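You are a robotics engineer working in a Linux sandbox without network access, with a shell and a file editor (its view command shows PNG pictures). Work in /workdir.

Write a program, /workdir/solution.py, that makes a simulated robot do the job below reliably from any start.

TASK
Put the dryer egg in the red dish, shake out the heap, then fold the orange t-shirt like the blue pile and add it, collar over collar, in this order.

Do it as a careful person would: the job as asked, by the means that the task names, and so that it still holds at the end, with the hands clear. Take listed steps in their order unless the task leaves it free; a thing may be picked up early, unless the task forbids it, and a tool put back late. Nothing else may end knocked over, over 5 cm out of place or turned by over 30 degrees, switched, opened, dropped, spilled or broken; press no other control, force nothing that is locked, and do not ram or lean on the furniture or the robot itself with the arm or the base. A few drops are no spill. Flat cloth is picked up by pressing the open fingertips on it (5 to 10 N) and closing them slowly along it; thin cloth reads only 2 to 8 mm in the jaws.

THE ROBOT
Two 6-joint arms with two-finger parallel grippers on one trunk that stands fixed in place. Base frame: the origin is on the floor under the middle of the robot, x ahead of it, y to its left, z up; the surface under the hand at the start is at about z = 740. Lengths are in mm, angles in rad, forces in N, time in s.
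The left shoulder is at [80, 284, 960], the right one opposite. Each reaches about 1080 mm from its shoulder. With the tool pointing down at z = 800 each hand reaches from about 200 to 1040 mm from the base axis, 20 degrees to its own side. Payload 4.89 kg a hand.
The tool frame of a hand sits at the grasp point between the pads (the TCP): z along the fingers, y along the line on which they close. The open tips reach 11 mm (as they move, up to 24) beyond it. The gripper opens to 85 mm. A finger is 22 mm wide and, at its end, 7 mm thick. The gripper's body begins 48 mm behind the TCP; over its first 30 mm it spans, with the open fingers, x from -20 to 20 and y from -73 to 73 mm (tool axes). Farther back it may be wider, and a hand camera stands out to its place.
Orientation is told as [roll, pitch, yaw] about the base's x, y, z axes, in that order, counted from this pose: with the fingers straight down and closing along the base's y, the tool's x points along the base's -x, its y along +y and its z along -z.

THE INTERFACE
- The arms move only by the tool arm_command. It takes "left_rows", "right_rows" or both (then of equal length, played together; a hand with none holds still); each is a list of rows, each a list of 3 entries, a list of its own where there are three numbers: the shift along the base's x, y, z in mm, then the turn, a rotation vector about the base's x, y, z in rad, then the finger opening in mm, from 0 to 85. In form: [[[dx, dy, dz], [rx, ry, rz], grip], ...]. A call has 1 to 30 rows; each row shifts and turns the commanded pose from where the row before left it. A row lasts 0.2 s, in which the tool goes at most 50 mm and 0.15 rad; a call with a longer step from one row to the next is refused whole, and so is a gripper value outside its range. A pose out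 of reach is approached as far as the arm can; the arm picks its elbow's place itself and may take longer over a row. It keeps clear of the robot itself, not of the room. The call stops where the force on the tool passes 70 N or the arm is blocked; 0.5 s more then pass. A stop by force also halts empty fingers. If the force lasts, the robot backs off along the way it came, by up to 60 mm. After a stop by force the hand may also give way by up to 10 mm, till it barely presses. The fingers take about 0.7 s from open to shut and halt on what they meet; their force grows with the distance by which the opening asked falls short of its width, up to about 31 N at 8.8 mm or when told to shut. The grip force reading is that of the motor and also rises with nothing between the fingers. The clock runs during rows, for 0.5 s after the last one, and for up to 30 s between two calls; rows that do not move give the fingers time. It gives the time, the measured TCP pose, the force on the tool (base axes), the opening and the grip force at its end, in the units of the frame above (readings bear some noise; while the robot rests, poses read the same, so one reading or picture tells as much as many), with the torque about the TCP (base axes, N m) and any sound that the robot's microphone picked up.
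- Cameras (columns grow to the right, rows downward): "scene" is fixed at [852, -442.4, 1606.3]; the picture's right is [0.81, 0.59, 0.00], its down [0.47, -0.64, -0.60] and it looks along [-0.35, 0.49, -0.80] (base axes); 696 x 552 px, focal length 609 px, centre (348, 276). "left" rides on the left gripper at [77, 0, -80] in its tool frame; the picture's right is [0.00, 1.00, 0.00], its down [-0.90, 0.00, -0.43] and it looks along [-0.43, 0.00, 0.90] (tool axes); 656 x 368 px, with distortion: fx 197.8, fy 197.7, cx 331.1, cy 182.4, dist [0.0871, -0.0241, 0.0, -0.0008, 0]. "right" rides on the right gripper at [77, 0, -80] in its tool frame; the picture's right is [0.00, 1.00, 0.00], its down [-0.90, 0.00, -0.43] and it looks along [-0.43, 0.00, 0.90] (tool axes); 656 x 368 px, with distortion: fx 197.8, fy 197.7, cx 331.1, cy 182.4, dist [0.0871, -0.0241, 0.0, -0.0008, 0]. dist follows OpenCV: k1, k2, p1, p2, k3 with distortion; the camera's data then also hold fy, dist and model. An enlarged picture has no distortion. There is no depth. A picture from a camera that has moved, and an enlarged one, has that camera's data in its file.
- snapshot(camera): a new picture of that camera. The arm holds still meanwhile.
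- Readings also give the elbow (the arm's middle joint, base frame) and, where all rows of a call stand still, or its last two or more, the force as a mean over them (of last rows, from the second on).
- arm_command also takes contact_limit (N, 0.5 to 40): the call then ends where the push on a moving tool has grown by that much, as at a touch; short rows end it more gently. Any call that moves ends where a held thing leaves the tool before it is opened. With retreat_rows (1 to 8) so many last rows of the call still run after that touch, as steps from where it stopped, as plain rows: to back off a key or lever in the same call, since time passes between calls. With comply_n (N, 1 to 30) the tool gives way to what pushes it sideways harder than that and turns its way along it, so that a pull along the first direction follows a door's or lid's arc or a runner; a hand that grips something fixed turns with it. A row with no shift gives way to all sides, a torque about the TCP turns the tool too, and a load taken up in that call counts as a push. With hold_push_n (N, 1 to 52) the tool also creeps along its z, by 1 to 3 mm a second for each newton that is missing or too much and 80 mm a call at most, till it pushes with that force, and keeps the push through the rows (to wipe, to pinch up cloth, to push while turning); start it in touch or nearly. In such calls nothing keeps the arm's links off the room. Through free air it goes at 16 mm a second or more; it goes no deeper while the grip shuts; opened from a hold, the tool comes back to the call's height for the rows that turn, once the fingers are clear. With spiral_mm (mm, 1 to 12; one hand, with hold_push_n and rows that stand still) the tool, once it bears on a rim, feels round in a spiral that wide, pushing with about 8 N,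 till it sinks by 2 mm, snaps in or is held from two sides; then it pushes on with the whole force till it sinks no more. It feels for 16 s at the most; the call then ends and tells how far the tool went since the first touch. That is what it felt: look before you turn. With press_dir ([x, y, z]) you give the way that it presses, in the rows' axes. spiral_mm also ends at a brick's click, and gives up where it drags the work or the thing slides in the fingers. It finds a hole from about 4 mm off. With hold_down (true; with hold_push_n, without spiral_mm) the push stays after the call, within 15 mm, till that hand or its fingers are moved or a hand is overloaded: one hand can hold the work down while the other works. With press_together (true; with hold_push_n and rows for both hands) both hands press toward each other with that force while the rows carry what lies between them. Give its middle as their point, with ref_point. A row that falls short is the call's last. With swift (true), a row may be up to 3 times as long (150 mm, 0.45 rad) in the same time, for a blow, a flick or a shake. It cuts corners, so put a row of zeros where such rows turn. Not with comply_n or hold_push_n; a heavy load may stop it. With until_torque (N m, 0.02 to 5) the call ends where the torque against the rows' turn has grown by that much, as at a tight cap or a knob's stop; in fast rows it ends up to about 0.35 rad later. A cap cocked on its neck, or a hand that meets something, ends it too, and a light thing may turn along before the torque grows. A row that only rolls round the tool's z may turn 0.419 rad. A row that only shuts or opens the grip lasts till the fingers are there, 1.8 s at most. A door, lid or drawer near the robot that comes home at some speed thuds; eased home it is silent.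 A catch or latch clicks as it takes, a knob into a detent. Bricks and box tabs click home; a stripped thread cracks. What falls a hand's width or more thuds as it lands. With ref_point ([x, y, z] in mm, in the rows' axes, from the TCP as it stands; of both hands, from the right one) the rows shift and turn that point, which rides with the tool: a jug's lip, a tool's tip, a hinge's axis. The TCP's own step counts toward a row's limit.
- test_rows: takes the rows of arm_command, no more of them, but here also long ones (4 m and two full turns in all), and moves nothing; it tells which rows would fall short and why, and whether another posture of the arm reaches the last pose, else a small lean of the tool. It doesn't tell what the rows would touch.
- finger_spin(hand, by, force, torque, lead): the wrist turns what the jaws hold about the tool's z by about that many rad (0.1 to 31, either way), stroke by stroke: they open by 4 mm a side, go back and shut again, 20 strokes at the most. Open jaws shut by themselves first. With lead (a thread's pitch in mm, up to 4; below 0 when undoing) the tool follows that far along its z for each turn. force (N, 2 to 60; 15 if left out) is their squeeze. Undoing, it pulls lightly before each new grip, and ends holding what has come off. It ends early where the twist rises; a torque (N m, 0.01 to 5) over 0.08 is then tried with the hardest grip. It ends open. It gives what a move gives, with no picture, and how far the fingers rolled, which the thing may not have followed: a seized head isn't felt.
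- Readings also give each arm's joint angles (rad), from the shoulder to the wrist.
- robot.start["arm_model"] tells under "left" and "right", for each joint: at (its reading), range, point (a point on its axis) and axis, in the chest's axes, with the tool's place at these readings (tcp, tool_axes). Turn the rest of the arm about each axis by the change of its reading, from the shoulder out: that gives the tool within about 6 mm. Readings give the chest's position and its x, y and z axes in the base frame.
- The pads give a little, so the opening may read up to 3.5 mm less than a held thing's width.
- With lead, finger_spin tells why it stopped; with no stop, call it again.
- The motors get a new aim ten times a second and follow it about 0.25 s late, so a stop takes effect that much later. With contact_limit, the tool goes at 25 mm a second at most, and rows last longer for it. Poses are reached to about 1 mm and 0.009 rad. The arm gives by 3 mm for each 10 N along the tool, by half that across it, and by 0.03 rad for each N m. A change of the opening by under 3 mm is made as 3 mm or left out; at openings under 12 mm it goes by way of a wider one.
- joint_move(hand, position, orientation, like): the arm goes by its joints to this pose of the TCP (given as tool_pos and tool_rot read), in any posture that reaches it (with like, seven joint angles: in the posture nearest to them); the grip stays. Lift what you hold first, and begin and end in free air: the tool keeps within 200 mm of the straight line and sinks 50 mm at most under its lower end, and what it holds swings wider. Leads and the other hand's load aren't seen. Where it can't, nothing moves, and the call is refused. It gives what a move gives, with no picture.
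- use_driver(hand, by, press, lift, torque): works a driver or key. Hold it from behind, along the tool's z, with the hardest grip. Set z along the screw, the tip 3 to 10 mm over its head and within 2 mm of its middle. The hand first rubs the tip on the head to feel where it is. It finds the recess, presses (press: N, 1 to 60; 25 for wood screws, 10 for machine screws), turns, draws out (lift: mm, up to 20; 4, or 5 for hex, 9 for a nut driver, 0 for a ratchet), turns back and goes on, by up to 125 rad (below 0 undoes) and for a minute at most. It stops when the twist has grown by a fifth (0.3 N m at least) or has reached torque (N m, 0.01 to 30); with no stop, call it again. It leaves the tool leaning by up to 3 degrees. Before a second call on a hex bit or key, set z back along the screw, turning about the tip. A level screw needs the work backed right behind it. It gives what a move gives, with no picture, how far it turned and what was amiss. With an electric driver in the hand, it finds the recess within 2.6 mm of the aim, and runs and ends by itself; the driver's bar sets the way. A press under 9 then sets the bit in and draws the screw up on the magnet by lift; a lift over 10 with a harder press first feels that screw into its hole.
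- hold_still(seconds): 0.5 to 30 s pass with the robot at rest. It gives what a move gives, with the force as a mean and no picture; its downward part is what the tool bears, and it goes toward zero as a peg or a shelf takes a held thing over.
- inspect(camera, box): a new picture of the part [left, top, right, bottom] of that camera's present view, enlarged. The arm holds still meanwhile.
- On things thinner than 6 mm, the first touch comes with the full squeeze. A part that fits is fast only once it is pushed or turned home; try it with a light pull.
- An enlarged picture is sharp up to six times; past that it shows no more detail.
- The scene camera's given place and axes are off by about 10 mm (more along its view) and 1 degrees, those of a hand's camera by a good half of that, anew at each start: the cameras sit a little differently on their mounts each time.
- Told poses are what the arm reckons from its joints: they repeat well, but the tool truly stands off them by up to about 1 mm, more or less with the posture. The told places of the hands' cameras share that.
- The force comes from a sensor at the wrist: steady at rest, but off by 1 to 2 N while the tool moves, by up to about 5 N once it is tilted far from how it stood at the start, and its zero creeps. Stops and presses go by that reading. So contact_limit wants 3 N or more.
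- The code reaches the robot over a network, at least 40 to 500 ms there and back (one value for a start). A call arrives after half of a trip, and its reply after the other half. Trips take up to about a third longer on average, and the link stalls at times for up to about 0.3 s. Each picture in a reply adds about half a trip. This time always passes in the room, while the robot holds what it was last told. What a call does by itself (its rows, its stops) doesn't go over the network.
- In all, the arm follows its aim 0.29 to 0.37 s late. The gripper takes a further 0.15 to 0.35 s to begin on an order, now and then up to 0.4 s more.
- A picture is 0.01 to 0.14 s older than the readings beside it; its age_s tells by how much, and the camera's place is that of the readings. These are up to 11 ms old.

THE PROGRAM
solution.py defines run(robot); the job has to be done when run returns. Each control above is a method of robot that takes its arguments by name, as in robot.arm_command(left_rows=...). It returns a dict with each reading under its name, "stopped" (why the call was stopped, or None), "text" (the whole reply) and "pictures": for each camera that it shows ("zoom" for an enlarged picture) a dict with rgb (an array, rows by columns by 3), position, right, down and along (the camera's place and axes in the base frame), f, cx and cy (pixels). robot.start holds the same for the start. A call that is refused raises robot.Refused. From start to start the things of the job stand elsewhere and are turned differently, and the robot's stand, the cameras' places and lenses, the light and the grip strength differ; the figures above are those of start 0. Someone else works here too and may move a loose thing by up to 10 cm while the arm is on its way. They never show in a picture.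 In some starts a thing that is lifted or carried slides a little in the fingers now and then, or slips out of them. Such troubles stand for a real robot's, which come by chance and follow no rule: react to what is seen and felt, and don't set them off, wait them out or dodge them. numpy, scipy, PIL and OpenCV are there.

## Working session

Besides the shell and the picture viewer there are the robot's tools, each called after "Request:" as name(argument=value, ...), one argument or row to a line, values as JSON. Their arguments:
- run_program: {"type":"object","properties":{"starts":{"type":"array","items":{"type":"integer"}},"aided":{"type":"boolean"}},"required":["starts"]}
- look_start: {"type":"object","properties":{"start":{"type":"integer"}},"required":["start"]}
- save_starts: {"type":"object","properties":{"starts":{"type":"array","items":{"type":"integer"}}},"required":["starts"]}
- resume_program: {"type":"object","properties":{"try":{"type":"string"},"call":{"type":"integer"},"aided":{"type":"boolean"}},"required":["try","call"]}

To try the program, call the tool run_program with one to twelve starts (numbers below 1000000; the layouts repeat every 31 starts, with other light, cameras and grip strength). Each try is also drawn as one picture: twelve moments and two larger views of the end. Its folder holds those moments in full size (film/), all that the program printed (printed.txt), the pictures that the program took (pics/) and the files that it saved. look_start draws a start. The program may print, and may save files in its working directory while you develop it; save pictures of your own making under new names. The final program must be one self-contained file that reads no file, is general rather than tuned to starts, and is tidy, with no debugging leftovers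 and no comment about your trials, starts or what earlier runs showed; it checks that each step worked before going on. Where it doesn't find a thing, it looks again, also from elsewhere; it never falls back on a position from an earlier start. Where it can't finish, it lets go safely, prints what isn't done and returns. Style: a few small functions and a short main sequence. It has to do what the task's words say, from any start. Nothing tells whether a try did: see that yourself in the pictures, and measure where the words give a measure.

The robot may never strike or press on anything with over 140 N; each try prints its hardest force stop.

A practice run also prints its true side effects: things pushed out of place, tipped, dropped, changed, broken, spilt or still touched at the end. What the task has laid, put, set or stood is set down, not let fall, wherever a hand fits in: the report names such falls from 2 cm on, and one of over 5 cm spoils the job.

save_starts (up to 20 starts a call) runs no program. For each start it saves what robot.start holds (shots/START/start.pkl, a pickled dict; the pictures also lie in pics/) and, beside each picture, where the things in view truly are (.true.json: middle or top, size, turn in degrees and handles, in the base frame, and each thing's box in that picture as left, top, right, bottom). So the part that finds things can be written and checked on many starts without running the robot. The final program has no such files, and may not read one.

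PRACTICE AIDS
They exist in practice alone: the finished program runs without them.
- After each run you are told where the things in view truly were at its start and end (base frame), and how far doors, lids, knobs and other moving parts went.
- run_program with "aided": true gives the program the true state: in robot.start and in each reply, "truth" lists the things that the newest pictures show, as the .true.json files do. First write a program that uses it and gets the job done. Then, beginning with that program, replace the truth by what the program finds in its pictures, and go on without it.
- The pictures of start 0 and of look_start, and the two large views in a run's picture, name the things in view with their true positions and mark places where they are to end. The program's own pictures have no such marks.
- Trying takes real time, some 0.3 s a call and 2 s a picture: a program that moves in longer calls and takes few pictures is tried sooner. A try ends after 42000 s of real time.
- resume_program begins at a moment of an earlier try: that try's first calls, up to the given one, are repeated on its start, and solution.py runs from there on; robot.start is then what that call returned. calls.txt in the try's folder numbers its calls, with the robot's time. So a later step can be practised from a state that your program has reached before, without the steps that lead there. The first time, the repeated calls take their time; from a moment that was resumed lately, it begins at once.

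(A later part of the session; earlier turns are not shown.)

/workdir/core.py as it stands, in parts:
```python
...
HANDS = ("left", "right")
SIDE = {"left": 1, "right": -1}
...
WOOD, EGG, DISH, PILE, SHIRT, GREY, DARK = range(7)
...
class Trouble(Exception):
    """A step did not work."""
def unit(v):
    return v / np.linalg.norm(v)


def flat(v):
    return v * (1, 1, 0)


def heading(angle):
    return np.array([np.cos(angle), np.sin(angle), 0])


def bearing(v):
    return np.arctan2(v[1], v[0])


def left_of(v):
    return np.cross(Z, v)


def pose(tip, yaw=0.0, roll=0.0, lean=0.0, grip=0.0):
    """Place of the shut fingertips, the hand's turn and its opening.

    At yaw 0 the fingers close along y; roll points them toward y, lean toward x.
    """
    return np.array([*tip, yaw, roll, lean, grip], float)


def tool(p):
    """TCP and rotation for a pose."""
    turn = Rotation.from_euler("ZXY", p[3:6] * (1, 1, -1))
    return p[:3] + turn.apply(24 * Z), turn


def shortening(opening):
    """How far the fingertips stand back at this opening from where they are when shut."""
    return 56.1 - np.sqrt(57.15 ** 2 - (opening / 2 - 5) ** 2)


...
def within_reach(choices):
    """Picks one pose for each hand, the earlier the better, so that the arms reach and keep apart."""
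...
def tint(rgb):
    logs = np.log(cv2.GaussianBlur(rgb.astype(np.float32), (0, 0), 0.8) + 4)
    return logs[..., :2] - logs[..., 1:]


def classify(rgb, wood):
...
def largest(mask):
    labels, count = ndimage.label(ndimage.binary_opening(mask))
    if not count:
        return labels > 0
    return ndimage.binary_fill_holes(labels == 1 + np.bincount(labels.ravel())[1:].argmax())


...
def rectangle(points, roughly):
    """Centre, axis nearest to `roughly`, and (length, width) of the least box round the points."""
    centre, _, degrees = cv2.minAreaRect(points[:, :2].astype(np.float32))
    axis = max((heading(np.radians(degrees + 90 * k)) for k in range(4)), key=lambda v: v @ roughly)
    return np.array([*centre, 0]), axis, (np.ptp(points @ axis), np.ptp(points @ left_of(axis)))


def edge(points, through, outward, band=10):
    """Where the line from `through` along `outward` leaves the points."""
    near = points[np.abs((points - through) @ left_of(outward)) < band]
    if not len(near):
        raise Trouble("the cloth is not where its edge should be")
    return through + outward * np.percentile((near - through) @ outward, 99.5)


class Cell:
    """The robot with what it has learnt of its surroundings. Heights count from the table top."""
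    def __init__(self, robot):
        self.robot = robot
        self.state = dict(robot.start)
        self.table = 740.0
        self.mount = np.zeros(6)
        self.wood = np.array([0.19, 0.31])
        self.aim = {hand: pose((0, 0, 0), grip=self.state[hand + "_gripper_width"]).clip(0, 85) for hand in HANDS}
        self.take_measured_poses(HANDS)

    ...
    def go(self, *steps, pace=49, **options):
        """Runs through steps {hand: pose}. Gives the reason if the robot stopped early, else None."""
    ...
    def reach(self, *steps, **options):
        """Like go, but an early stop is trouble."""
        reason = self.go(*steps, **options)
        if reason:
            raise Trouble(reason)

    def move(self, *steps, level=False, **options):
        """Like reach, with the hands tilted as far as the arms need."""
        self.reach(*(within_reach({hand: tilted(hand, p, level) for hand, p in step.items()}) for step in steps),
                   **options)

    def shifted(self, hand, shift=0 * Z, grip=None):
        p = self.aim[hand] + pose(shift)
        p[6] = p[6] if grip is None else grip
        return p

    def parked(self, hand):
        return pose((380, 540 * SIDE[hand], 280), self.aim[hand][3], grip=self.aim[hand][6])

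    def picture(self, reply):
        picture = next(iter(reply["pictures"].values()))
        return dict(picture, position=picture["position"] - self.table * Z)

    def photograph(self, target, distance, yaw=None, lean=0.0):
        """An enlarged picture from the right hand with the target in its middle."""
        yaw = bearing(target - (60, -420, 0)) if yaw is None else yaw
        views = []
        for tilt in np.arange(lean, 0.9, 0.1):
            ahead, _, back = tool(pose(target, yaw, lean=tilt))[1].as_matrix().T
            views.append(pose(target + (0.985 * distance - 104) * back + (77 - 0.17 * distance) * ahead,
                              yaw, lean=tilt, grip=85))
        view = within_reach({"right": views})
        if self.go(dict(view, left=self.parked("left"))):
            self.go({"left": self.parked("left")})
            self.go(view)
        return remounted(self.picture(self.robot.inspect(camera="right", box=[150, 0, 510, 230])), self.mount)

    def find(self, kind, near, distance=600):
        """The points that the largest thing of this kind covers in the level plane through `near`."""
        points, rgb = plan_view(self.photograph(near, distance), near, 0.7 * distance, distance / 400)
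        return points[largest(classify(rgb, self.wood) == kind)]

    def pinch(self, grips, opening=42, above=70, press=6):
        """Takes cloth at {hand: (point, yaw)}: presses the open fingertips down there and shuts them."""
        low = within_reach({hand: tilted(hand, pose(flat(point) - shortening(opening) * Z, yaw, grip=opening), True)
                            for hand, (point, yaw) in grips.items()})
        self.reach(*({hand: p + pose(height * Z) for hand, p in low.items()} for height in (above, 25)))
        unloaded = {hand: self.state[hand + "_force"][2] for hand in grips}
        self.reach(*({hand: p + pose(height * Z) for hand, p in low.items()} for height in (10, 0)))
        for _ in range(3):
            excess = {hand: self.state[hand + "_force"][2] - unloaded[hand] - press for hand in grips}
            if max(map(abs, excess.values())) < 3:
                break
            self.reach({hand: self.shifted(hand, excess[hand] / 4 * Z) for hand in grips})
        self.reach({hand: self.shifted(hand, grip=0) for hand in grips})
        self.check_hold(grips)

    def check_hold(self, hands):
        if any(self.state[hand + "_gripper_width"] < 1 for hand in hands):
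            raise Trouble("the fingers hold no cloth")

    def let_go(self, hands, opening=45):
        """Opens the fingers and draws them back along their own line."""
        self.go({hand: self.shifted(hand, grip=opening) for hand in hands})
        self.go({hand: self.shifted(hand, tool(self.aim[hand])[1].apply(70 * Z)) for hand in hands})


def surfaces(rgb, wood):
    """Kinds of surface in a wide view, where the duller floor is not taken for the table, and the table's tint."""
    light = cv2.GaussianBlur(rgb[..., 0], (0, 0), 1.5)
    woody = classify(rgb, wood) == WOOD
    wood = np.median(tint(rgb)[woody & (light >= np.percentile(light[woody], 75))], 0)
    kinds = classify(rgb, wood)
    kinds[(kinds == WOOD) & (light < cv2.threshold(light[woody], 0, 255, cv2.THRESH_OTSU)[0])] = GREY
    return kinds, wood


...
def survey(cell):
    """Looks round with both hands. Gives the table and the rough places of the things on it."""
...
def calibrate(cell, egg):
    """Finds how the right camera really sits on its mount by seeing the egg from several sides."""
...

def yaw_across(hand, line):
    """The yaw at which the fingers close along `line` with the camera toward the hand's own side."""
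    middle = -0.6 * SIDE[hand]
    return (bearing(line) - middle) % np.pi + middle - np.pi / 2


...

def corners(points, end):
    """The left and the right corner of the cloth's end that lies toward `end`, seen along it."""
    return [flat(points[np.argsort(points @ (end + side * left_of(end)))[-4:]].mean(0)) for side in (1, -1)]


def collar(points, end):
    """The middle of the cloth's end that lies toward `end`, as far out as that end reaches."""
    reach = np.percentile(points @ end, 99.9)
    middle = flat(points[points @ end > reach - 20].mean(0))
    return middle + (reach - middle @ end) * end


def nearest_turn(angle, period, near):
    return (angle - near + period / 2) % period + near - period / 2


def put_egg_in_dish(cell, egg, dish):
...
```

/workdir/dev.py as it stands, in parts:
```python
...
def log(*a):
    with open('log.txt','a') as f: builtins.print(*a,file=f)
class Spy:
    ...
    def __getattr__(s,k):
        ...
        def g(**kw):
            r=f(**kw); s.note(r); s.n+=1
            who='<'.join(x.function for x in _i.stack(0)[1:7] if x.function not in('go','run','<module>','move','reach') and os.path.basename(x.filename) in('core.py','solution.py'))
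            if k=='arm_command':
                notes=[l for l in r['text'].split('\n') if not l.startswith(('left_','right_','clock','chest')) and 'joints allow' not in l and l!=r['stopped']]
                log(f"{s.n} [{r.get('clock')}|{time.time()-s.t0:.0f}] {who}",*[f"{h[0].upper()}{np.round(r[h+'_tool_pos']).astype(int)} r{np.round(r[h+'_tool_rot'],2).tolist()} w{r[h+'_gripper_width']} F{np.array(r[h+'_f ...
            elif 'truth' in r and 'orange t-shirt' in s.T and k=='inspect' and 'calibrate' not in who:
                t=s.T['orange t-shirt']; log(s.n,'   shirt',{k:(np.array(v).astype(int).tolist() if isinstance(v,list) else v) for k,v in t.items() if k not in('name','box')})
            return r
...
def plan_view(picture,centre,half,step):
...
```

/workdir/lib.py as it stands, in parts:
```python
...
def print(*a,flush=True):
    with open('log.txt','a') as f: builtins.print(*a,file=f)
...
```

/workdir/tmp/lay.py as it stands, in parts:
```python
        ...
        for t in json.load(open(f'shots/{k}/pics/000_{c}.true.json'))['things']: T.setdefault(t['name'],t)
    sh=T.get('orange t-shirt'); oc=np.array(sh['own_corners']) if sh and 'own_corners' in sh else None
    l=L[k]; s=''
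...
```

View /workdir/tmp/v.png

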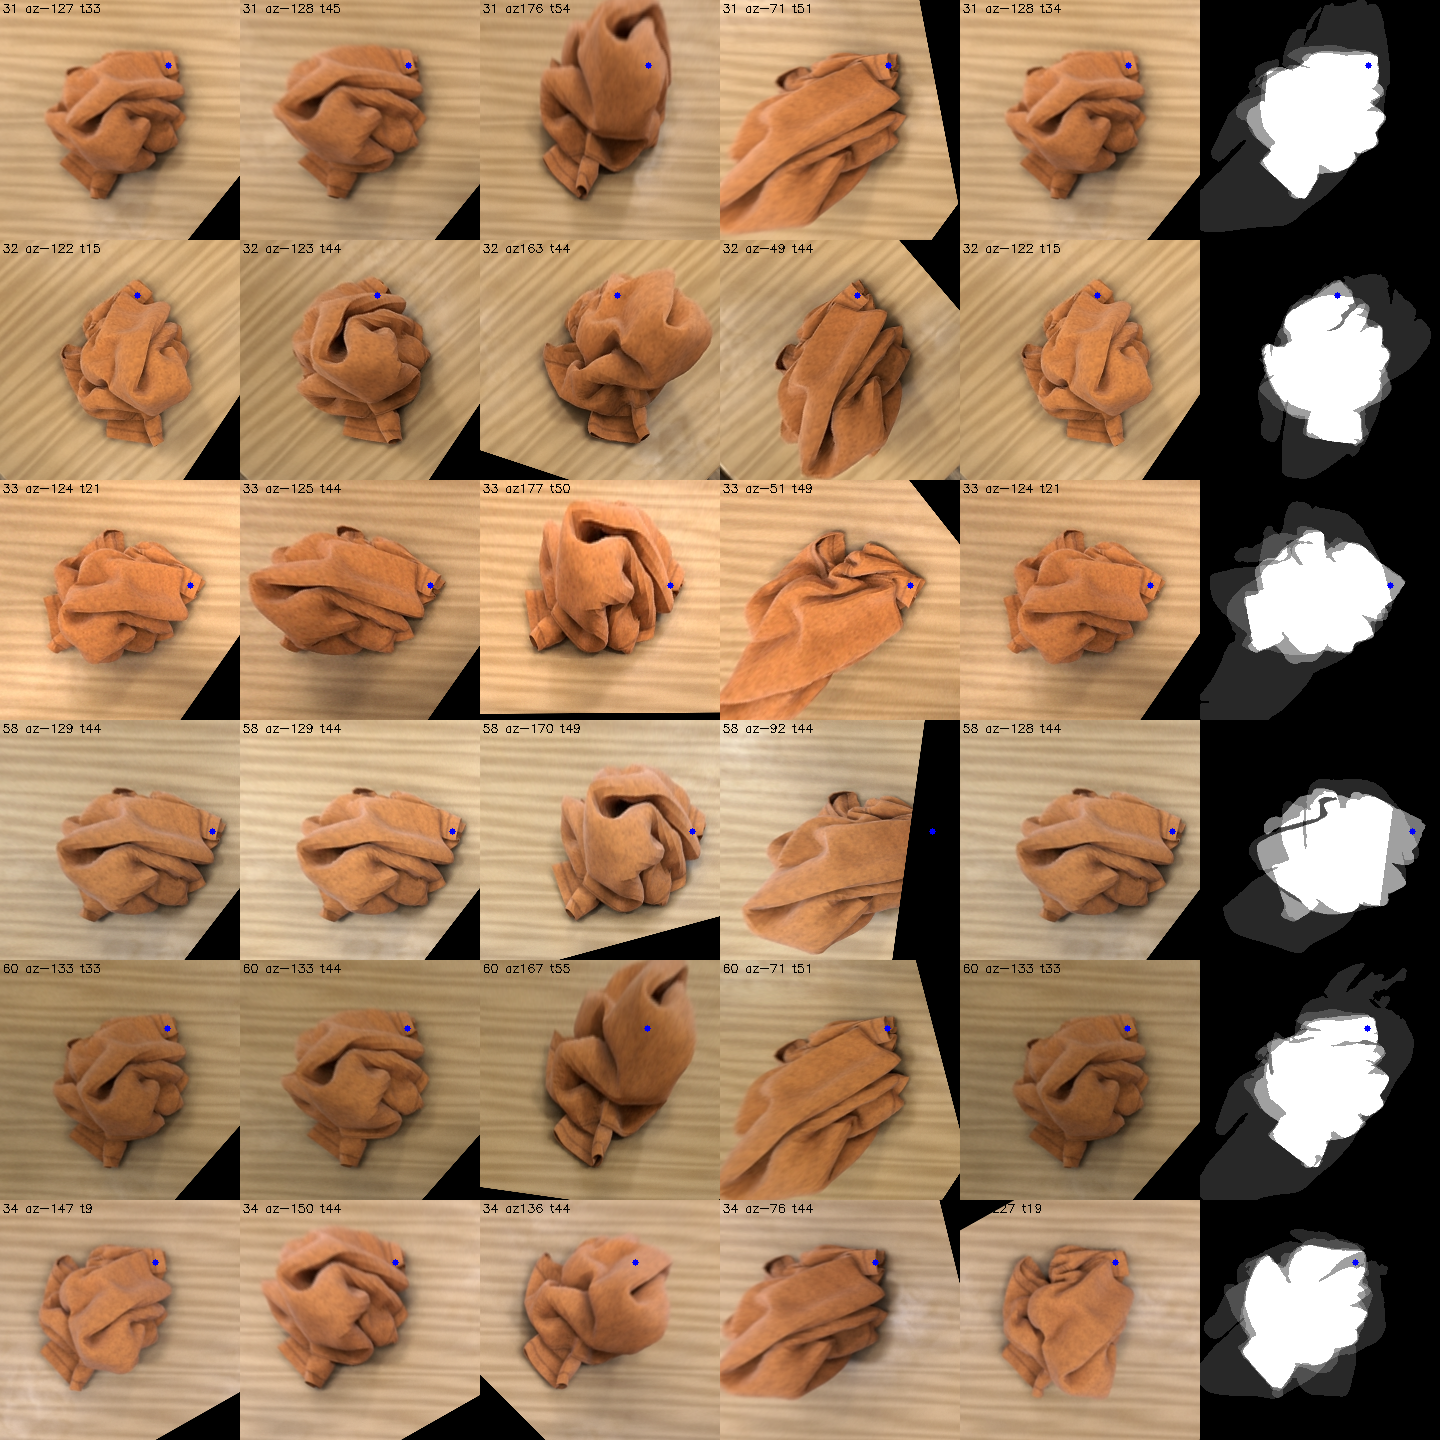

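```bash
cd /workdir; cat > tmp/hv.py <<'E'
import pickle,sys,numpy as np,cv2,glob,re
sys.path.insert(0,'/workdir'); from core import *
def cloth(rgb,wood):
    return largest(ndimage.binary_closing(np.isin(classify(rgb,wood),(SHIRT,DISH)),iterations=2))
def longest(points,roughly):
    hull=cv2.convexHull(points[:,:2].astype(np.float32))[:,0]
    a,b=np.unravel_index(cdist(hull,hull).argmax(),(len(hull),)*2)
    line=unit(np.append(hull[a]-hull[b],0)); return line*np.sign(line@roughly)
def tip(points,outward,depth=28,inset=13):
    end=points[points@outward>(points@outward).max()-depth]
    across=left_of(outward); middle=flat(end.mean(0))
    middle+=across*(np.percentile(end@across,(2,98)).mean()-middle@across)
    return edge(end,middle,outward,20)-inset*outward
ims=[];ims2=[]
for S in (31,32,33,34,40,42,44,45,50,57,58,60):
    D=pickle.load(open(f'runs/015_start{S}/data.pkl','rb')); e=left_of(heading(0.785 if S==32 else 0))
    for name in('before','after'):
        t,P,T=D[name]; B,A=np.array(T['own_corners'][2:])
        pts,rgb=plan_view(P[0],t+3*Z,270,1.5); w=np.median(tint(P[0]['rgb']).reshape(-1,2),0); m=cloth(rgb,w)
        if name=='before':
            m2=ndimage.binary_dilation(cloth(plan_view(P[2],t+3*Z,270,1.5)[1],w),iterations=10); m&=m2
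            u=longest(pts[m],e); G=[tip(pts[m],-u,22)]
        else:
            u=longest(pts[m],e); G=[tip(pts[m],-u,22),tip(pts[m],u,30)]
        im=rgb.copy(); im[m^ndimage.binary_erosion(m)]=(0,255,0)
        px=lambda p:(int((pts[0,0,1]-p[1])/1.5),int((pts[0,0,0]-p[0])/1.5))
        for g in G:
            for s in(1,-1): cv2.line(im,px(g+s*21*left_of(u)-11*u),px(g+s*21*left_of(u)+11*u),(0,0,0),2)
        for q in(A,B): cv2.circle(im,px(q),2,(0,0,255),-1)
        (ims if name=='before' else ims2).append(im[60:300,60:300] if name=='before' else im[60:300,:])
cv2.imwrite('tmp/v.png',np.vstack([np.hstack(ims[:6]),np.hstack(ims[6:])]+[np.hstack(ims2[i:i+4]) for i in(0,4,8)])[...,::-1])
E
python tmp/hv.py
```

```text
(no output)
```

View /workdir/tmp/v.png

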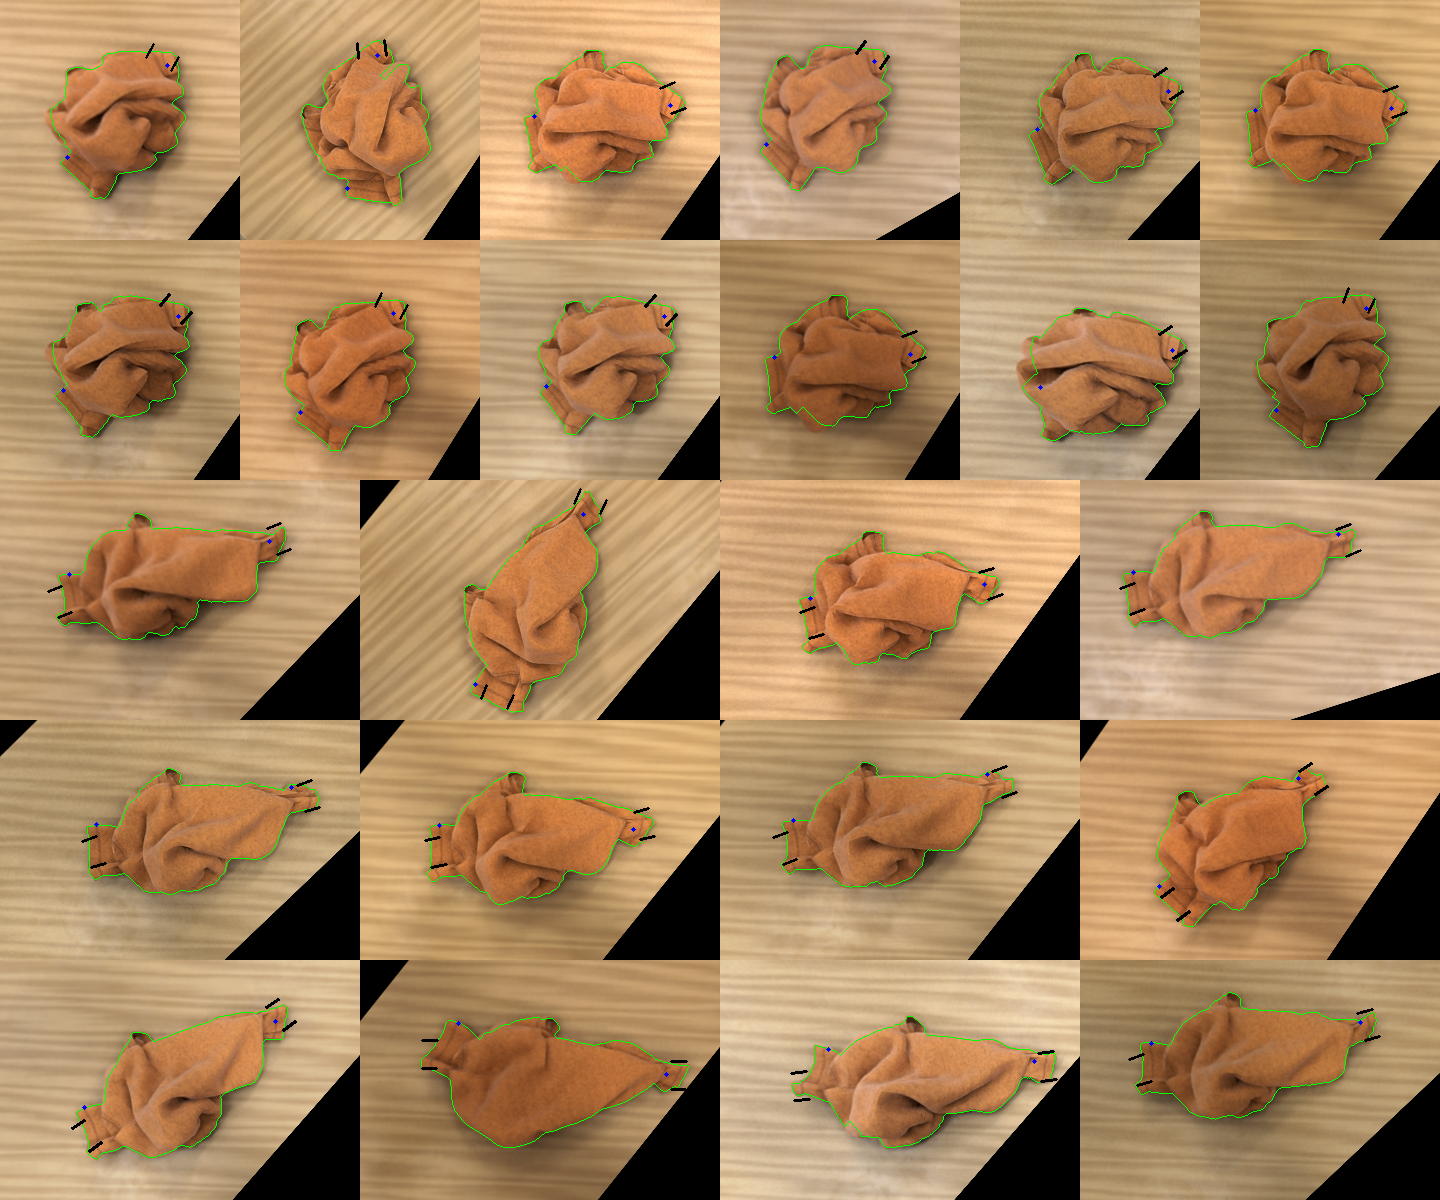

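```bash
cd /workdir; cp core.py tmp/core_015.py; python - <<'E'
s=open('core.py').read()
# --- Cell additions
s=s.replace('''        self.wood = np.array([0.19, 0.31])
        self.aim =''','''        self.wood = np.array([0.19, 0.31])
        self.origin, self.ahead, self.left = 0 * X, X, Y
        self.aim =''')
s=s.replace('''        return pose((380, 540 * SIDE[hand], 280), self.aim[hand][3], grip=self.aim[hand][6])
''','''        return pose((330, 580 * SIDE[hand], 300), -0.8 * SIDE[hand], grip=self.aim[hand][6])

    def yaw_across(self, hand, line):
        """The yaw at which the fingers close along `line` with the camera toward the hand's own side."""
        return nearest_turn(bearing(line) - np.pi / 2, np.pi, bearing(self.ahead) - 0.6 * SIDE[hand])

    def spot(self, depth, height=0):
        """A point on the middle line of the work area, `depth` in from the table's near edge."""
        return self.origin + depth * self.ahead + height * Z

    def abreast(self, depth, height, span):
        """Poses for both hands, `span` apart on either side of that line."""
        return {hand: pose(self.spot(depth, height) + SIDE[hand] * span / 2 * self.left,
                           self.yaw_across(hand, self.ahead)) for hand in HANDS}
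''')
s=s.replace('''        view = within_reach({"right": views})
        if self.go(dict(view, left=self.parked("left"))):
            self.go({"left": self.parked("left")})
            self.go(view)
''','''        step = within_reach({"left": [self.parked("left")], "right": views})
        if self.go(step):
            for hand in HANDS:
                self.go({hand: step[hand]})
''')
s=s.replace('''        return points[largest(classify(rgb, self.wood) == kind)]
''','''        kinds = classify(rgb, self.wood)
        seen = kinds == kind
        if kind == SHIRT:
            seen = ndimage.binary_closing(seen, iterations=2)
        points = points[largest(seen)]
        if len(points) < 200:
            raise Trouble("the thing looked for is not in view")
        return points
''')
s=s.replace('def pinch(self, grips, opening=42, above=70, press=6):','def pinch(self, grips, opening=42, press=6):')
s=s.replace('''pose(flat(point) - shortening(opening) * Z, yaw, grip=opening), True)''','''pose(point - shortening(opening) * Z, yaw, grip=opening), True)''')
s=s.replace('for height in (above, 25)))','for height in (140, 25)))')
a=s.index("    def let_go("); b=s.index("def surfaces(")
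s=s[:a]+'''    def let_go(self, hands, opening=45, shift=0 * Z):
        """Opens the fingers and draws them back along their own line."""
        self.go({hand: self.shifted(hand, shift, opening) for hand in hands})
        self.go({hand: self.shifted(hand, tool(self.aim[hand])[1].apply(70 * Z)) for hand in hands})


'''+s[b:]
a=s.index("def yaw_across(hand, line):"); b=s.index("def corners(")
s=s[:a]+s[b:]
s+='''

def longest(points, roughly):
    """The direction of the longest line through the points."""
    hull = cv2.convexHull(points[:, :2].astype(np.float32))[:, 0]
    a, b = np.unravel_index(cdist(hull, hull).argmax(), (len(hull), len(hull)))
    line = unit(np.append(hull[a] - hull[b], 0))
    return line if line @ roughly > 0 else -line


def loose_end(points, outward, depth, toward):
    """Where to take the end of the cloth that sticks out along `outward`, near its side that lies `toward`."""
    end = flat(points[points @ outward > (points @ outward).max() - depth])
    across = left_of(outward) * np.sign(left_of(outward) @ toward)
    low, high = np.percentile(end @ across, (2, 98))
    middle = end.mean(0)
    middle += across * (max((low + high) / 2, high - 22) - middle @ across)
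    return edge(end, middle, outward, 12) - 14 * outward


def nearer_hand(point):
    return "left" if point[1] > 0 else "right"


def choose_work_area(cell, table, dish, pile):
    """Sets the line along which the shirt is spread: clear of dish and pile, and as near the middle as may be."""
    centre, ahead, depth, length = table
    left, middle = left_of(ahead), centre - depth * ahead
    best = -(middle + 250 * ahead)[1] / left[1]
    least = max((dish - middle) @ left + 350, (pile - middle) @ left + 380)
    cell.origin, cell.ahead = near_edge(cell, middle + min(max(best, least), length - 285) * left, ahead)
    cell.left = left_of(cell.ahead)


def draw_out(cell, cloth, distance=165):
    """Pulls the loose end on the heap's right away from it, which bares the other end too."""
    end = cloth[(cloth @ longest(cloth, cell.left)).argmin()]
    outward = unit(flat(end - cloth.mean(0)))
    start = loose_end(cloth, outward, 18, cell.ahead)
    hand = nearer_hand(start - distance / 2 * cell.left)
    yaw = cell.yaw_across(hand, left_of(outward))
    cell.move({other: cell.parked(other) for other in HANDS if other != hand})
    cell.pinch({hand: (start, yaw)}, 40)
    cell.move(*({hand: pose(start - along * cell.left + height * Z, yaw)}
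                for along, height in ((20, 20), (distance - 20, 20), (distance, 3))), pace=35)
    cell.let_go([hand])


def shake_out(cell, cloth, stroke=45):
    """Lifts the shirt by the cuffs, pulls it taut, shakes it and lays it down with the hem away from the robot."""
    line = longest(cloth, cell.left)
    ends = {hand: loose_end(cloth, SIDE[hand] * line, 30, cell.ahead) for hand in HANDS}
    yaws = {hand: cell.yaw_across(hand, left_of(line)) for hand in HANDS}
    cell.pinch({hand: (ends[hand], yaws[hand]) for hand in HANDS}, 40)
    cell.move({hand: pose(ends[hand] + 140 * Z, yaws[hand]) for hand in HANDS}, cell.abreast(230, 355, 360))
    cell.go(cell.abreast(230, 355, 580), pace=10, contact_limit=3)
    cell.check_hold(HANDS)
    span = np.linalg.norm(cell.aim["left"][:3] - cell.aim["right"][:3])
    if stroke:
        cell.reach(*(cell.abreast(230, 400 + swing, span - 24) for swing in (stroke, stroke, -stroke, -stroke) * 3),
                   pace=140, swift=True)
    cell.move(*(cell.abreast(depth, height, span - slack) for depth, height, slack in
                ((343, 295, 0), (303, 245, 0), (103, 65, 6), (63, 25, 12), (33, 2, 20))))
    cell.check_hold(HANDS)
    cell.let_go(HANDS)


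def pull_flat(cell, cloth, depth=440):
    """Lifts the hem till the top of the shirt drops open over the table's edge, then draws all of it onto the table."""
    ends = corners(cloth, cell.ahead)
    across = unit(ends[0] - ends[1])
    axis, span = -left_of(across), np.linalg.norm(ends[0] - ends[1]) - 30
    cell.pinch({hand: (end - 4 * axis - 15 * SIDE[hand] * across, cell.yaw_across(hand, axis))
                for hand, end in zip(HANDS, ends)}, 44)
    swing = ((25, 260), (55, 260), (85, 262), (100, 265), (100, 265), (100, 265), (100, 265), (100, 265), (100, 265),
             (75, 275), (50, 305))
    cell.move(*(cell.abreast(45 + radius * np.cos(np.radians(angle)), radius * np.sin(np.radians(angle)), span)
                for angle, radius in swing),
              *(cell.abreast(depth - short, height, span) for short, height in ((70, 100), (25, 25), (0, 4))))
    cell.check_hold(HANDS)
    cell.let_go(HANDS)


def fold(cell, edges, crease, outward, opening=42, inset=4, loop=0, drop=8, tilt=0.5, arch=0.85, dragged=8,
         release=45, onward=0, normals={}):
    """Takes the cloth's edge at {hand: point} and lays it over the crease line."""
    yaws = {hand: cell.yaw_across(hand, normals.get(hand, outward)) for hand in edges}
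    cell.pinch({hand: (point - inset * outward, yaws[hand]) for hand, point in edges.items()}, opening)
    steps = [{} for _ in range(4)]
    for hand, point in edges.items():
        flap = (point - crease) @ outward - inset - dragged
        hinge = flat(point) - (inset + flap) * outward
        square = nearest_turn(cell.yaw_across(hand, outward), np.pi, yaws[hand])
        roll = tilt * left_of(heading(square)) @ outward
        spare = loop[hand] if isinstance(loop, dict) else loop
        arc = ((0.6 * flap, 0.7 * arch * flap), (0, arch * flap), (-0.6 * flap, 0.6 * arch * flap + drop),
               (spare + opening / 2 - dragged - flap, drop))
        for k, (out, up) in enumerate(arc):
            steps[k][hand] = pose(hinge + out * outward + up * Z, square + (yaws[hand] - square) * (1 - 2 * k / 3),
                                  roll * k / 3)
    cell.move(*steps, level=True, pace=35)
    cell.check_hold(edges)
    cell.let_go(edges, release, -onward * outward)


def fold_sides(cell, half, at=315, extra=0, normal=False, **options):
    for hand, other in (HANDS, HANDS[::-1]):
        cloth = cell.find(SHIRT, cell.spot(230, 4))
        left, right = corners(cloth, cell.ahead)
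        if hand == "left":
            width = np.linalg.norm(left - right)
        hem = right + unit(left - right) * width / 2
        axis = unit(hem - collar(cloth, -cell.ahead))
        outward = SIDE[hand] * left_of(axis)
        edges = {hand: edge(cloth, hem - 18 * axis, outward), other: edge(cloth, hem - at * axis, outward, 5)}
        fold(cell, edges, hem + half * outward, outward, drop=8 if hand == "left" else 12,
             loop={hand: 0, other: -extra}, normals={other: unit(outward + 0.5 * axis)} if normal else {}, **options)


def fold_in_half(cell, length):
    cloth = cell.find(SHIRT, cell.spot(230, 6))
    hem, neck = np.mean(corners(cloth, cell.ahead), 0), collar(cloth, -cell.ahead)
    axis = unit(hem - neck)
    top = cloth[(cloth - neck) @ axis < 110]
    low, high = np.percentile((top - neck) @ left_of(axis), (0.5, 99.5))
    edges = {hand: edge(cloth, neck + 80 * axis + aside * left_of(axis), -axis)
             for hand, aside in (("left", high - 14), ("right", low + 14))}
    fold(cell, edges, hem - length * axis, -axis, 48, inset=6, loop=5, drop=16, tilt=0.35, arch=0.92)


def add_to_pile(cell, pile, lift=90, pace=30, beyond=0, release=50, onward=0):
    """Takes the folded shirt by the middle of its right side and draws it sideways onto the pile."""
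    centre, axis, size = rectangle(cell.find(PILE, flat(pile) + 40 * Z, 400), cell.ahead)
    cloth = cell.find(SHIRT, cell.spot(340, 12), 400)
    middle, along, extent = rectangle(cloth, cell.ahead)
    start = edge(cloth, middle - 8 * along, -left_of(along)) + 8 * left_of(along)
    yaw, turn = cell.yaw_across("right", left_of(along)), bearing(axis) - bearing(along)
    goal = centre + Rotation.from_euler("z", turn).apply(start - middle + (22 - beyond) * left_of(along))
    cell.pinch({"right": (start, yaw)}, 50)
    run_up = goal + 200 * left_of(axis)
    cell.move({"right": pose(start + 25 * unit(run_up - start) + 25 * Z, yaw)},
              {"right": pose(start + 80 * unit(run_up - start) + 80 * Z, yaw + turn / 3)},
              {"right": pose(run_up + 85 * Z, yaw + turn)}, level=True, pace=30)
    cell.robot.snapshot(camera="scene")
    cell.move({"right": pose(goal + 130 * left_of(axis) + lift * Z, yaw + turn)},
              {"right": pose(goal + 70 * left_of(axis) + lift * Z, yaw + turn)}, level=True, pace=pace)
    cell.robot.snapshot(camera="scene")
    cell.move({"right": pose(goal + 20 * left_of(axis) + (40 + lift) / 2 * Z, yaw + turn)},
              {"right": pose(goal + 54 * Z, yaw + turn)}, level=True, pace=pace)
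    cell.check_hold(["right"])
    cell.let_go(["right"], release, -onward * left_of(axis))
    return centre, axis, size
'''
open('core.py','w').write(s)
E
cat > solution.py <<'E'
import sys,os,pickle,traceback; sys.path.insert(0,'/workdir')
import dev
from dev import log
from core import *
import core
V={ # start: shake, sides, transfer
 93:(45,dict(),dict(lift=90)),
 94:(0,dict(),dict(lift=90)),
 95:(45,dict(extra=20),dict(lift=120)),
 96:(45,dict(at=290),dict(lift=150)),
 100:(45,dict(at=290,normal=True),dict(lift=120,release=24,onward=10)),
 102:(30,dict(release=20,onward=8),dict(lift=150,release=24,onward=10)),
 107:(30,dict(release=45,onward=20),dict(lift=105,onward=20)),
 111:(30,dict(at=290,opening=32,release=30,onward=12),dict(lift=135,onward=20)),
 115:(60,dict(at=290,tilt=0.85,release=30,onward=12),dict(lift=120,pace=49)),
 119:(60,dict(at=290,extra=20,release=30,onward=12),dict(lift=170)),
 120:(0,dict(at=300,extra=10,release=30,onward=12),dict(lift=135)),
 123:(45,dict(at=275,extra=15,release=30,onward=12),dict(lift=105,release=24,onward=10))}
def run(robot):
    S=int(os.getcwd().split('start')[-1]); spy=dev.Spy(robot); c=Cell(spy); v=V[S]
    try:
        table,pl=survey(c)
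        dish=put_egg_in_dish(c,pl[EGG],pl[DISH]); calibrate(c,dish+26*Z)
        choose_work_area(c,table,dish,pl[PILE]); log('area',c.origin,np.degrees(bearing(c.ahead)))
        cloth=c.find(SHIRT,pl[SHIRT]+3*Z,450); draw_out(c,cloth)
        cloth=c.find(SHIRT,cloth.mean(0)-90*c.left,500); shake_out(c,cloth,v[0])
        pull_flat(c,c.find(SHIRT,c.spot(160,4)))
        fold_sides(c,90,**v[1]); fold_in_half(c,200)
        ce,ax,size=add_to_pile(c,pl[PILE],**v[2]); log('pile',ce,np.degrees(bearing(ax)),size)
        c.find(SHIRT,ce+52*Z,400); c.photograph(ce+40*Z,300,bearing(ax),0.8)
    except Trouble:
        log(traceback.format_exc()); spy.snapshot(camera='scene'); c.let_go(HANDS); c.find(SHIRT,c.spot(230,4),700)
E
cat > mock.py <<'E'
"""Kinematic stand-in with painted shapes: checks the code, row limits, reach and arm gaps."""
import numpy as np, pickle, json, os, sys, runpy, copy, cv2, inspect
sys.path.insert(0,'/workdir')
import core
from core import X,Y,Z,heading,left_of
from scipy.spatial.transform import Rotation as Rot
from scipy.spatial.distance import cdist
LAY=pickle.load(open('/workdir/tmp/layouts.pkl','rb')); LAY[18]['dish']=[340,-390]
class Mock:
    class Refused(Exception): pass
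    def __init__(s,start):
        s.start=pickle.load(open(f'/workdir/shots/{start}/start.pkl','rb'))
        s.s=copy.deepcopy(s.start); s.n=0; s.t=0; s.bad=[]
    def reply(s,**k):
        r={a:b for a,b in s.s.items() if a not in('pictures','arm_model')}; r.update(text='',stopped=None,pictures={},clock=round(s.t,1)); r.update(k); return r
    def arm(s,h):
        R=Rot.from_euler('xyz',s.s[h+'_tool_rot']); e=R.as_euler('ZXY')
        p=core.pose(np.array(s.s[h+'_tool_pos'])-R.apply([0,0,24.])-[0,0,740],e[0],e[1],-e[2]); sp,b=core.arm(h,p)
        link=core.unit(b[35,:3]-b[27,:3]); fwd=R.apply([1,0,0.]); q6=np.arctan2(np.cross(link,fwd)@R.apply([0,0,-1.]),link@fwd)
        return sp,b,q6,p
    def arm_command(s,swift=False,contact_limit=None,**kw):
        s.n+=1; k=3 if swift else 1
        rows={h:kw[h+'_rows'] for h in('left','right') if h+'_rows' in kw}
        N=len(next(iter(rows.values()))); assert 1<=N<=30
        stopped=None
        if contact_limit: N=min(N,5); stopped='the force on the tool changed by as much as was asked'
        worst={h:999 for h in rows}; near=999; q=0
        for i in range(N):
            for h in rows:
                d,w,g=rows[h][i]; assert np.linalg.norm(d)<=50*k and np.linalg.norm(w)<=0.15*k and 0<=g<=85,(d,w,g)
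                s.s[h+'_tool_pos']=(np.array(s.s[h+'_tool_pos'])+d).tolist(); s.s[h+'_tool_rot']=(Rot.from_rotvec(w)*Rot.from_euler('xyz',s.s[h+'_tool_rot'])).as_euler('xyz').tolist(); s.s[h+'_gripper_width']=45 if g==30 else max(g,3.5)
            a={h:s.arm(h) for h in('left','right')}
            for h in rows: worst[h]=min(worst[h],a[h][0]); q=max(q,abs(a[h][2])); s.s[h+'_force']=[0,0,6*(a[h][3][2]<12)]
            A,B=a['left'][1],a['right'][1]; near=min(near,(cdist(A[:,:3],B[:,:3])-A[:,3:]-B[:,3]).min())
        lean=max(abs(a[h][3][5]) if a[h][3][2]<14 else 0 for h in rows)
        if min(worst.values())<3 or near<10 or q>2.95 or lean>0.56:
            who='<'.join(f'{x.function}' for x in inspect.stack(0)[1:8] if x.function not in('go','g','move','dry','<module>','reach','run'))
            s.bad.append(f"   call {s.n} {who}: spare {[round(v) for v in worst.values()]} gap {near:.0f} q6 {q:.2f} lean {lean:.2f} ends {[np.round(s.s[h+'_tool_pos']).astype(int).tolist() for h in rows]}")
        s.t+=N*0.2+0.8
        return s.reply(stopped=stopped)
    def snapshot(s,camera): return s.reply(pictures={camera:s.start['pictures'][camera]})
    def inspect(s,camera,box): return s.reply(pictures={'zoom':s.start['pictures'][camera]})
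    def hold_still(s,seconds): return s.reply()
def poly(P,o,axis):
    m=np.zeros((500,500),np.uint8); cv2.fillPoly(m,[(np.array(P)/2+250).astype(np.int32)],1)
    v,u=np.nonzero(m); return np.asarray(o,float)+((u-250)*2)[:,None]*left_of(axis)-((v-250)*2)[:,None]*axis
def shape(kind,hem,axis=X):
    P={'a':[(158,0),(158,215),(235,250),(235,270)],'b':[(158,0),(158,245),(195,245),(240,315),(140,390),(55,420),(0,410)],
       'strip':[(92,0),(92,400),(55,430),(0,420)],'bundle':[(95,200),(95,-10),(55,-30),(0,-20)]}
    l=P['strip' if kind=='c' else kind]; r=P['b' if kind=='c' else kind]
    return poly(l+[(-u,v) for u,v in r[::-1]],hem,axis)
def dry(start,name=None,quiet=False):
    name=name or start; k=start%31; L=LAY[k]
    os.makedirs(f'/workdir/tmp/dry_start{name}',exist_ok=True); os.chdir(f'/workdir/tmp/dry_start{name}'); open('log.txt','w')
    pt=lambda p:np.array([*p[:2],0.]); ah=heading(np.pi/4 if k==1 else 0); e=left_of(ah)
    heap,dish,pile,egg=pt(L['heap']),pt(L['dish']),pt(L['pile'][0]),pt(L['egg']); pax=heading(np.radians(L['pile'][1]+90))
    ed=np.array([603,-103,0.]) if k==1 else np.array([round((dish[0]-88)/50)*50,0,0.])
    ce=np.array([871,123,0.]) if k==1 else np.array([ed[0]+350,pile[1]+355,0])
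    sh=next(t for c in('scene','left','right') for t in json.load(open(f'/workdir/shots/{k}/pics/000_{c}.true.json'))['things'] if 'own_corners' in t)
    B,A=[pt(p) for p in sh['own_corners'][2:]]; u=core.unit(A-B); st=dict(n=0)
    core.survey=lambda c:((ce,ah,350,600),{core.EGG:egg,core.DISH:dish,core.PILE:pile,core.SHIRT:heap})
    def near_edge(c,near,ahead): c.photograph(near+60*ahead,400,core.bearing(ahead)); return near,ahead
    core.near_edge=near_edge
    box=lambda a,b:[(a,b),(-a,b),(-a,-b),(a,-b)]
    def find(c,kind,near,distance=600):
        c.photograph(near,distance)
        if kind==core.DISH: return poly(box(50,50),dish,ah)
        if kind==core.EGG: return poly(box(23,29),egg,heading(-0.3))
        if kind==core.PILE: return poly(box(97,115),pile,pax)
        n=st['n']; st['n']+=1
        if n==0: return poly([(-18,20),(-18,-20),(100,-90),(215,-10),(215,50),(100,90)],B,-left_of(u))
        if n==1: return poly([(-18,20),(-18,-20),(200,-40),(315,-5),(315,60),(200,120)],B-165*e,-left_of(core.unit(u+2*e)))
        if n==2: return shape('a',c.spot(295),ah)
        if n<7: return shape(['b','c','strip','bundle'][n-3],c.spot(445),ah)
        return poly(box(97,115),pile,pax)
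    core.Cell.find=find; core.calibrate=lambda *a:None
    m=Mock(k); runpy.run_path('/workdir/solution.py')['run'](m); print(start,f'(L{k}) ok',m.n,'calls',round(m.t),'s',*[l.strip() for l in open('log.txt') if l.startswith(('area','core.Tr'))]); print(*m.bad,sep='\n') if m.bad else 0
if __name__=='__main__':
    for a in sys.argv[1:]: dry(*map(int,a.split(':')))
E
python mock.py 93 94 95 96 100 102 107 111 115 119 120 123 2>&1 | cut -c1-200
```

```text
93 (L0) ok 67 calls 148 s area [500.  90.   0.] 0.0
   call 19 pinch<shake_out: spare [242, -22] gap 268 q6 1.68 lean 0.00 ends [[718, 455, 788], [813, 149, 790]]
   call 20 pinch<shake_out: spare [269, -6] gap 270 q6 1.67 lean 0.45 ends [[718, 455, 763], [813, 149, 765]]
   call 21 pinch<shake_out: spare [270, -6] gap 270 q6 1.67 lean 0.45 ends [[718, 455, 763], [813, 149, 765]]
   call 36 pinch<fold<fold_sides: spare [58, 51] gap -10 q6 1.58 lean 0.00 ends [[922, 244, 789], [616, 322, 790]]
   call 39 fold<fold_sides: spare [20, 47] gap 9 q6 0.80 lean 0.19 ends [[921, 134, 771], [629, 55, 769]]
   call 53 fold<fold_in_half: spare [-11, -41] gap 66 q6 1.62 lean 0.00 ends [[919, 183, 781], [919, -2, 781]]
   call 54 let_go<fold<fold_in_half: spare [-11, -41] gap 145 q6 1.62 lean 0.00 ends [[919, 183, 781], [919, -2, 781]]
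   call 55 let_go<fold<fold_in_half: spare [-32, -53] gap 187 q6 1.67 lean 0.00 ends [[938, 225, 833], [938, -45, 833]]
   call 56 photograph<find<add_to_pile: spare [12, -28] gap 267 q6 1.78 lean 0.00 ends [[330, 580, 1064], [805, -288, 1094]]
94 (L1) ok 67 calls 150 s area [590.8 -91.8   0. ] 45.0
   call 19 pinch<shake_out: spare [435, 2] gap 187 q6 2.24 lean 0.00 ends [[495, 312, 788], [760, 152, 788]]
   call 23 shake_out: spare [188, -12] gap 249 q6 2.13 lean 0.00 ends [[596, 228, 1119], [905, -89, 1119]]
   call 24 shake_out: spare [202, 3] gap 279 q6 2.26 lean 0.00 ends [[464, 82, 766], [764, -219, 766]]
   call 28 pinch<pull_flat: spare [232, -19] gap 37 q6 1.93 lean 0.00 ends [[696, 214, 787], [888, 21, 790]]
   call 41 let_go<fold<fold_sides: spare [-6, 108] gap 138 q6 1.03 lean 0.00 ends [[871, 205, 831], [731, -49, 830]]
   call 43 pinch<fold<fold_sides: spare [-51, -13] gap -76 q6 1.57 lean 0.00 ends [[833, -174, 790], [989, 89, 790]]
   call 44 pinch<fold<fold_sides: spare [-39, -11] gap -45 q6 1.38 lean 0.65 ends [[833, -174, 765], [989, 89, 765]]
   call 45 pinch<fold<fold_sides: spare [-39, -11] gap -45 q6 1.38 lean 0.65 ends [[833, -174, 765], [989, 89, 765]]
   call 46 fold<fold_sides: spare [-27, -9] gap -84 q6 1.36 lean 0.00 ends [[647, 24, 775], [913, 166, 775]]
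   call 48 let_go<fold<fold_sides: spare [347, 41] gap -6 q6 1.28 lean 0.00 ends [[609, 32, 834], [864, 156, 824]]
   call 49 photograph<find<fold_in_half: spare [398, 64] gap -12 q6 1.78 lean 0.00 ends [[330, 580, 1064], [651, -2, 1242]]
   call 53 fold<fold_in_half: spare [213, -176] gap 35 q6 2.09 lean 0.00 ends [[822, 269, 781], [932, 159, 781]]
   call 54 let_go<fold<fold_in_half: spare [213, -176] gap 37 q6 1.80 lean 0.00 ends [[822, 269, 781], [932, 159, 781]]
   call 55 let_go<fold<fold_in_half: spare [219, -198] gap 38 q6 1.77 lean 0.00 ends [[808, 311, 836], [919, 201, 836]]
   call 56 photograph<find<add_to_pile: spare [239, -206] gap 80 q6 1.78 lean 0.00 ends [[330, 580, 1064], [939, -180, 1060]]
   call 63 add_to_pile: spare [-18] gap 447 q6 0.55 lean 0.00 ends [[1100, -209, 820]]
   call 64 let_go<add_to_pile: spare [-18] gap 452 q6 0.55 lean 0.00 ends [[1100, -209, 820]]
   call 65 let_go<add_to_pile: spare [0] gap 448 q6 0.58 lean 0.00 ends [[1066, -234, 875]]
95 (L2) ok 67 calls 146 s area [350.   0.   0.] 0.0
96 (L3) ok 67 calls 149 s area [ 250. -110.    0.] 0.0
   call 43 pinch<fold<fold_sides: spare [86, 171] gap -2 q6 1.63 lean 0.00 ends [[397, -334, 788], [672, -264, 788]]
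100 (L7) ok 67 calls 146 s area [350. 186.   0.] 0.0
   call 19 pinch<shake_out: spare [300, 3] gap 227 q6 1.72 lean 0.00 ends [[647, 535, 788], [699, 228, 789]]
   call 36 pinch<fold<fold_sides: spare [182, -30] gap -31 q6 1.57 lean 0.00 ends [[775, 340, 788], [497, 409, 790]]
   call 37 pinch<fold<fold_sides: spare [207, -13] gap 39 q6 1.48 lean 0.32 ends [[775, 340, 763], [497, 409, 765]]
   call 38 pinch<fold<fold_sides: spare [208, -13] gap 42 q6 1.48 lean 0.32 ends [[775, 340, 763], [497, 409, 765]]
   call 39 fold<fold_sides: spare [148, 0] gap 24 q6 1.50 lean 0.00 ends [[776, 230, 769], [509, 164, 769]]
102 (L9) ok 67 calls 148 s area [450.   0.   0.] 0.0
107 (L14) ok 67 calls 145 s area [300.  58.   0.] 0.0
   call 36 pinch<fold<fold_sides: spare [204, 75] gap 4 q6 1.56 lean 0.00 ends [[725, 212, 788], [428, 290, 788]]
111 (L18) ok 67 calls 145 s area [250.   8.   0.] 0.0
115 (L22) ok 67 calls 143 s area [300.  68.   0.] 0.0
   call 36 pinch<fold<fold_sides: spare [207, 70] gap 9 q6 1.56 lean 0.00 ends [[725, 222, 788], [452, 288, 788]]
   call 48 let_go<fold<fold_sides: spare [530, -26] gap 117 q6 0.86 lean 0.00 ends [[456, 177, 814], [714, 95, 815]]
119 (L26) ok 67 calls 144 s area [300.  69.   0.] 0.0
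   call 36 pinch<fold<fold_sides: spare [207, 69] gap 8 q6 1.56 lean 0.00 ends [[725, 223, 788], [452, 289, 788]]
120 (L27) ok 66 calls 145 s area [500. 168.   0.] 0.0
   call 19 pinch<shake_out: spare [238, 0] gap 236 q6 1.70 lean 0.00 ends [[720, 474, 788], [766, 165, 789]]
   call 35 pinch<fold<fold_sides: spare [34, -4] gap -35 q6 1.58 lean 0.00 ends [[925, 322, 788], [629, 394, 790]]
   call 36 pinch<fold<fold_sides: spare [54, 0] gap 35 q6 0.83 lean 0.65 ends [[925, 322, 763], [629, 394, 765]]
   call 37 pinch<fold<fold_sides: spare [55, 0] gap 40 q6 0.83 lean 0.65 ends [[925, 322, 763], [629, 394, 765]]
   call 38 fold<fold_sides: spare [33, 16] gap 8 q6 0.82 lean 0.13 ends [[923, 212, 770], [644, 129, 769]]
   call 45 fold<fold_sides: spare [193, -33] gap 31 q6 0.48 lean 0.00 ends [[635, 221, 776], [910, 123, 775]]
   call 46 let_go<fold<fold_sides: spare [436, -41] gap 35 q6 0.31 lean 0.00 ends [[636, 233, 776], [910, 135, 775]]
   call 47 let_go<fold<fold_sides: spare [453, -33] gap 27 q6 0.37 lean 0.00 ends [[610, 265, 832], [868, 162, 824]]
   call 48 photograph<find<fold_in_half: spare [425, -2] gap 70 q6 1.78 lean 0.00 ends [[330, 580, 1064], [635, 85, 1242]]
   call 52 fold<fold_in_half: spare [-9, -65] gap 66 q6 1.72 lean 0.00 ends [[919, 261, 781], [919, 76, 781]]
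   call 53 let_go<fold<fold_in_half: spare [-9, -65] gap 145 q6 1.72 lean 0.00 ends [[919, 261, 781], [919, 76, 781]]
   call 54 let_go<fold<fold_in_half: spare [-34, -72] gap 187 q6 1.77 lean 0.00 ends [[938, 303, 833], [938, 33, 833]]
   call 55 photograph<find<add_to_pile: spare [12, -48] gap 265 q6 1.78 lean 0.00 ends [[330, 580, 1064], [827, -210, 1094]]
123 (L30) ok 67 calls 150 s area [500.   0.   0.] 0.0
   call 36 pinch<fold<fold_sides: spare [0, 49] gap 13 q6 1.57 lean 0.00 ends [[925, 154, 788], [662, 210, 790]]
   call 53 fold<fold_in_half: spare [-21, -22] gap 66 q6 1.51 lean 0.00 ends [[919, 93, 781], [919, -92, 781]]
   call 54 let_go<fold<fold_in_half: spare [-21, -22] gap 145 q6 1.51 lean 0.00 ends [[919, 93, 781], [919, -92, 781]]
   call 55 let_go<fold<fold_in_half: spare [-38, -39] gap 187 q6 1.57 lean 0.00 ends [[938, 135, 833], [938, -135, 833]]
   call 56 photograph<find<add_to_pile: spare [6, -14] gap 272 q6 1.78 lean 0.00 ends [[330, 580, 1064], [815, -416, 1094]]
```

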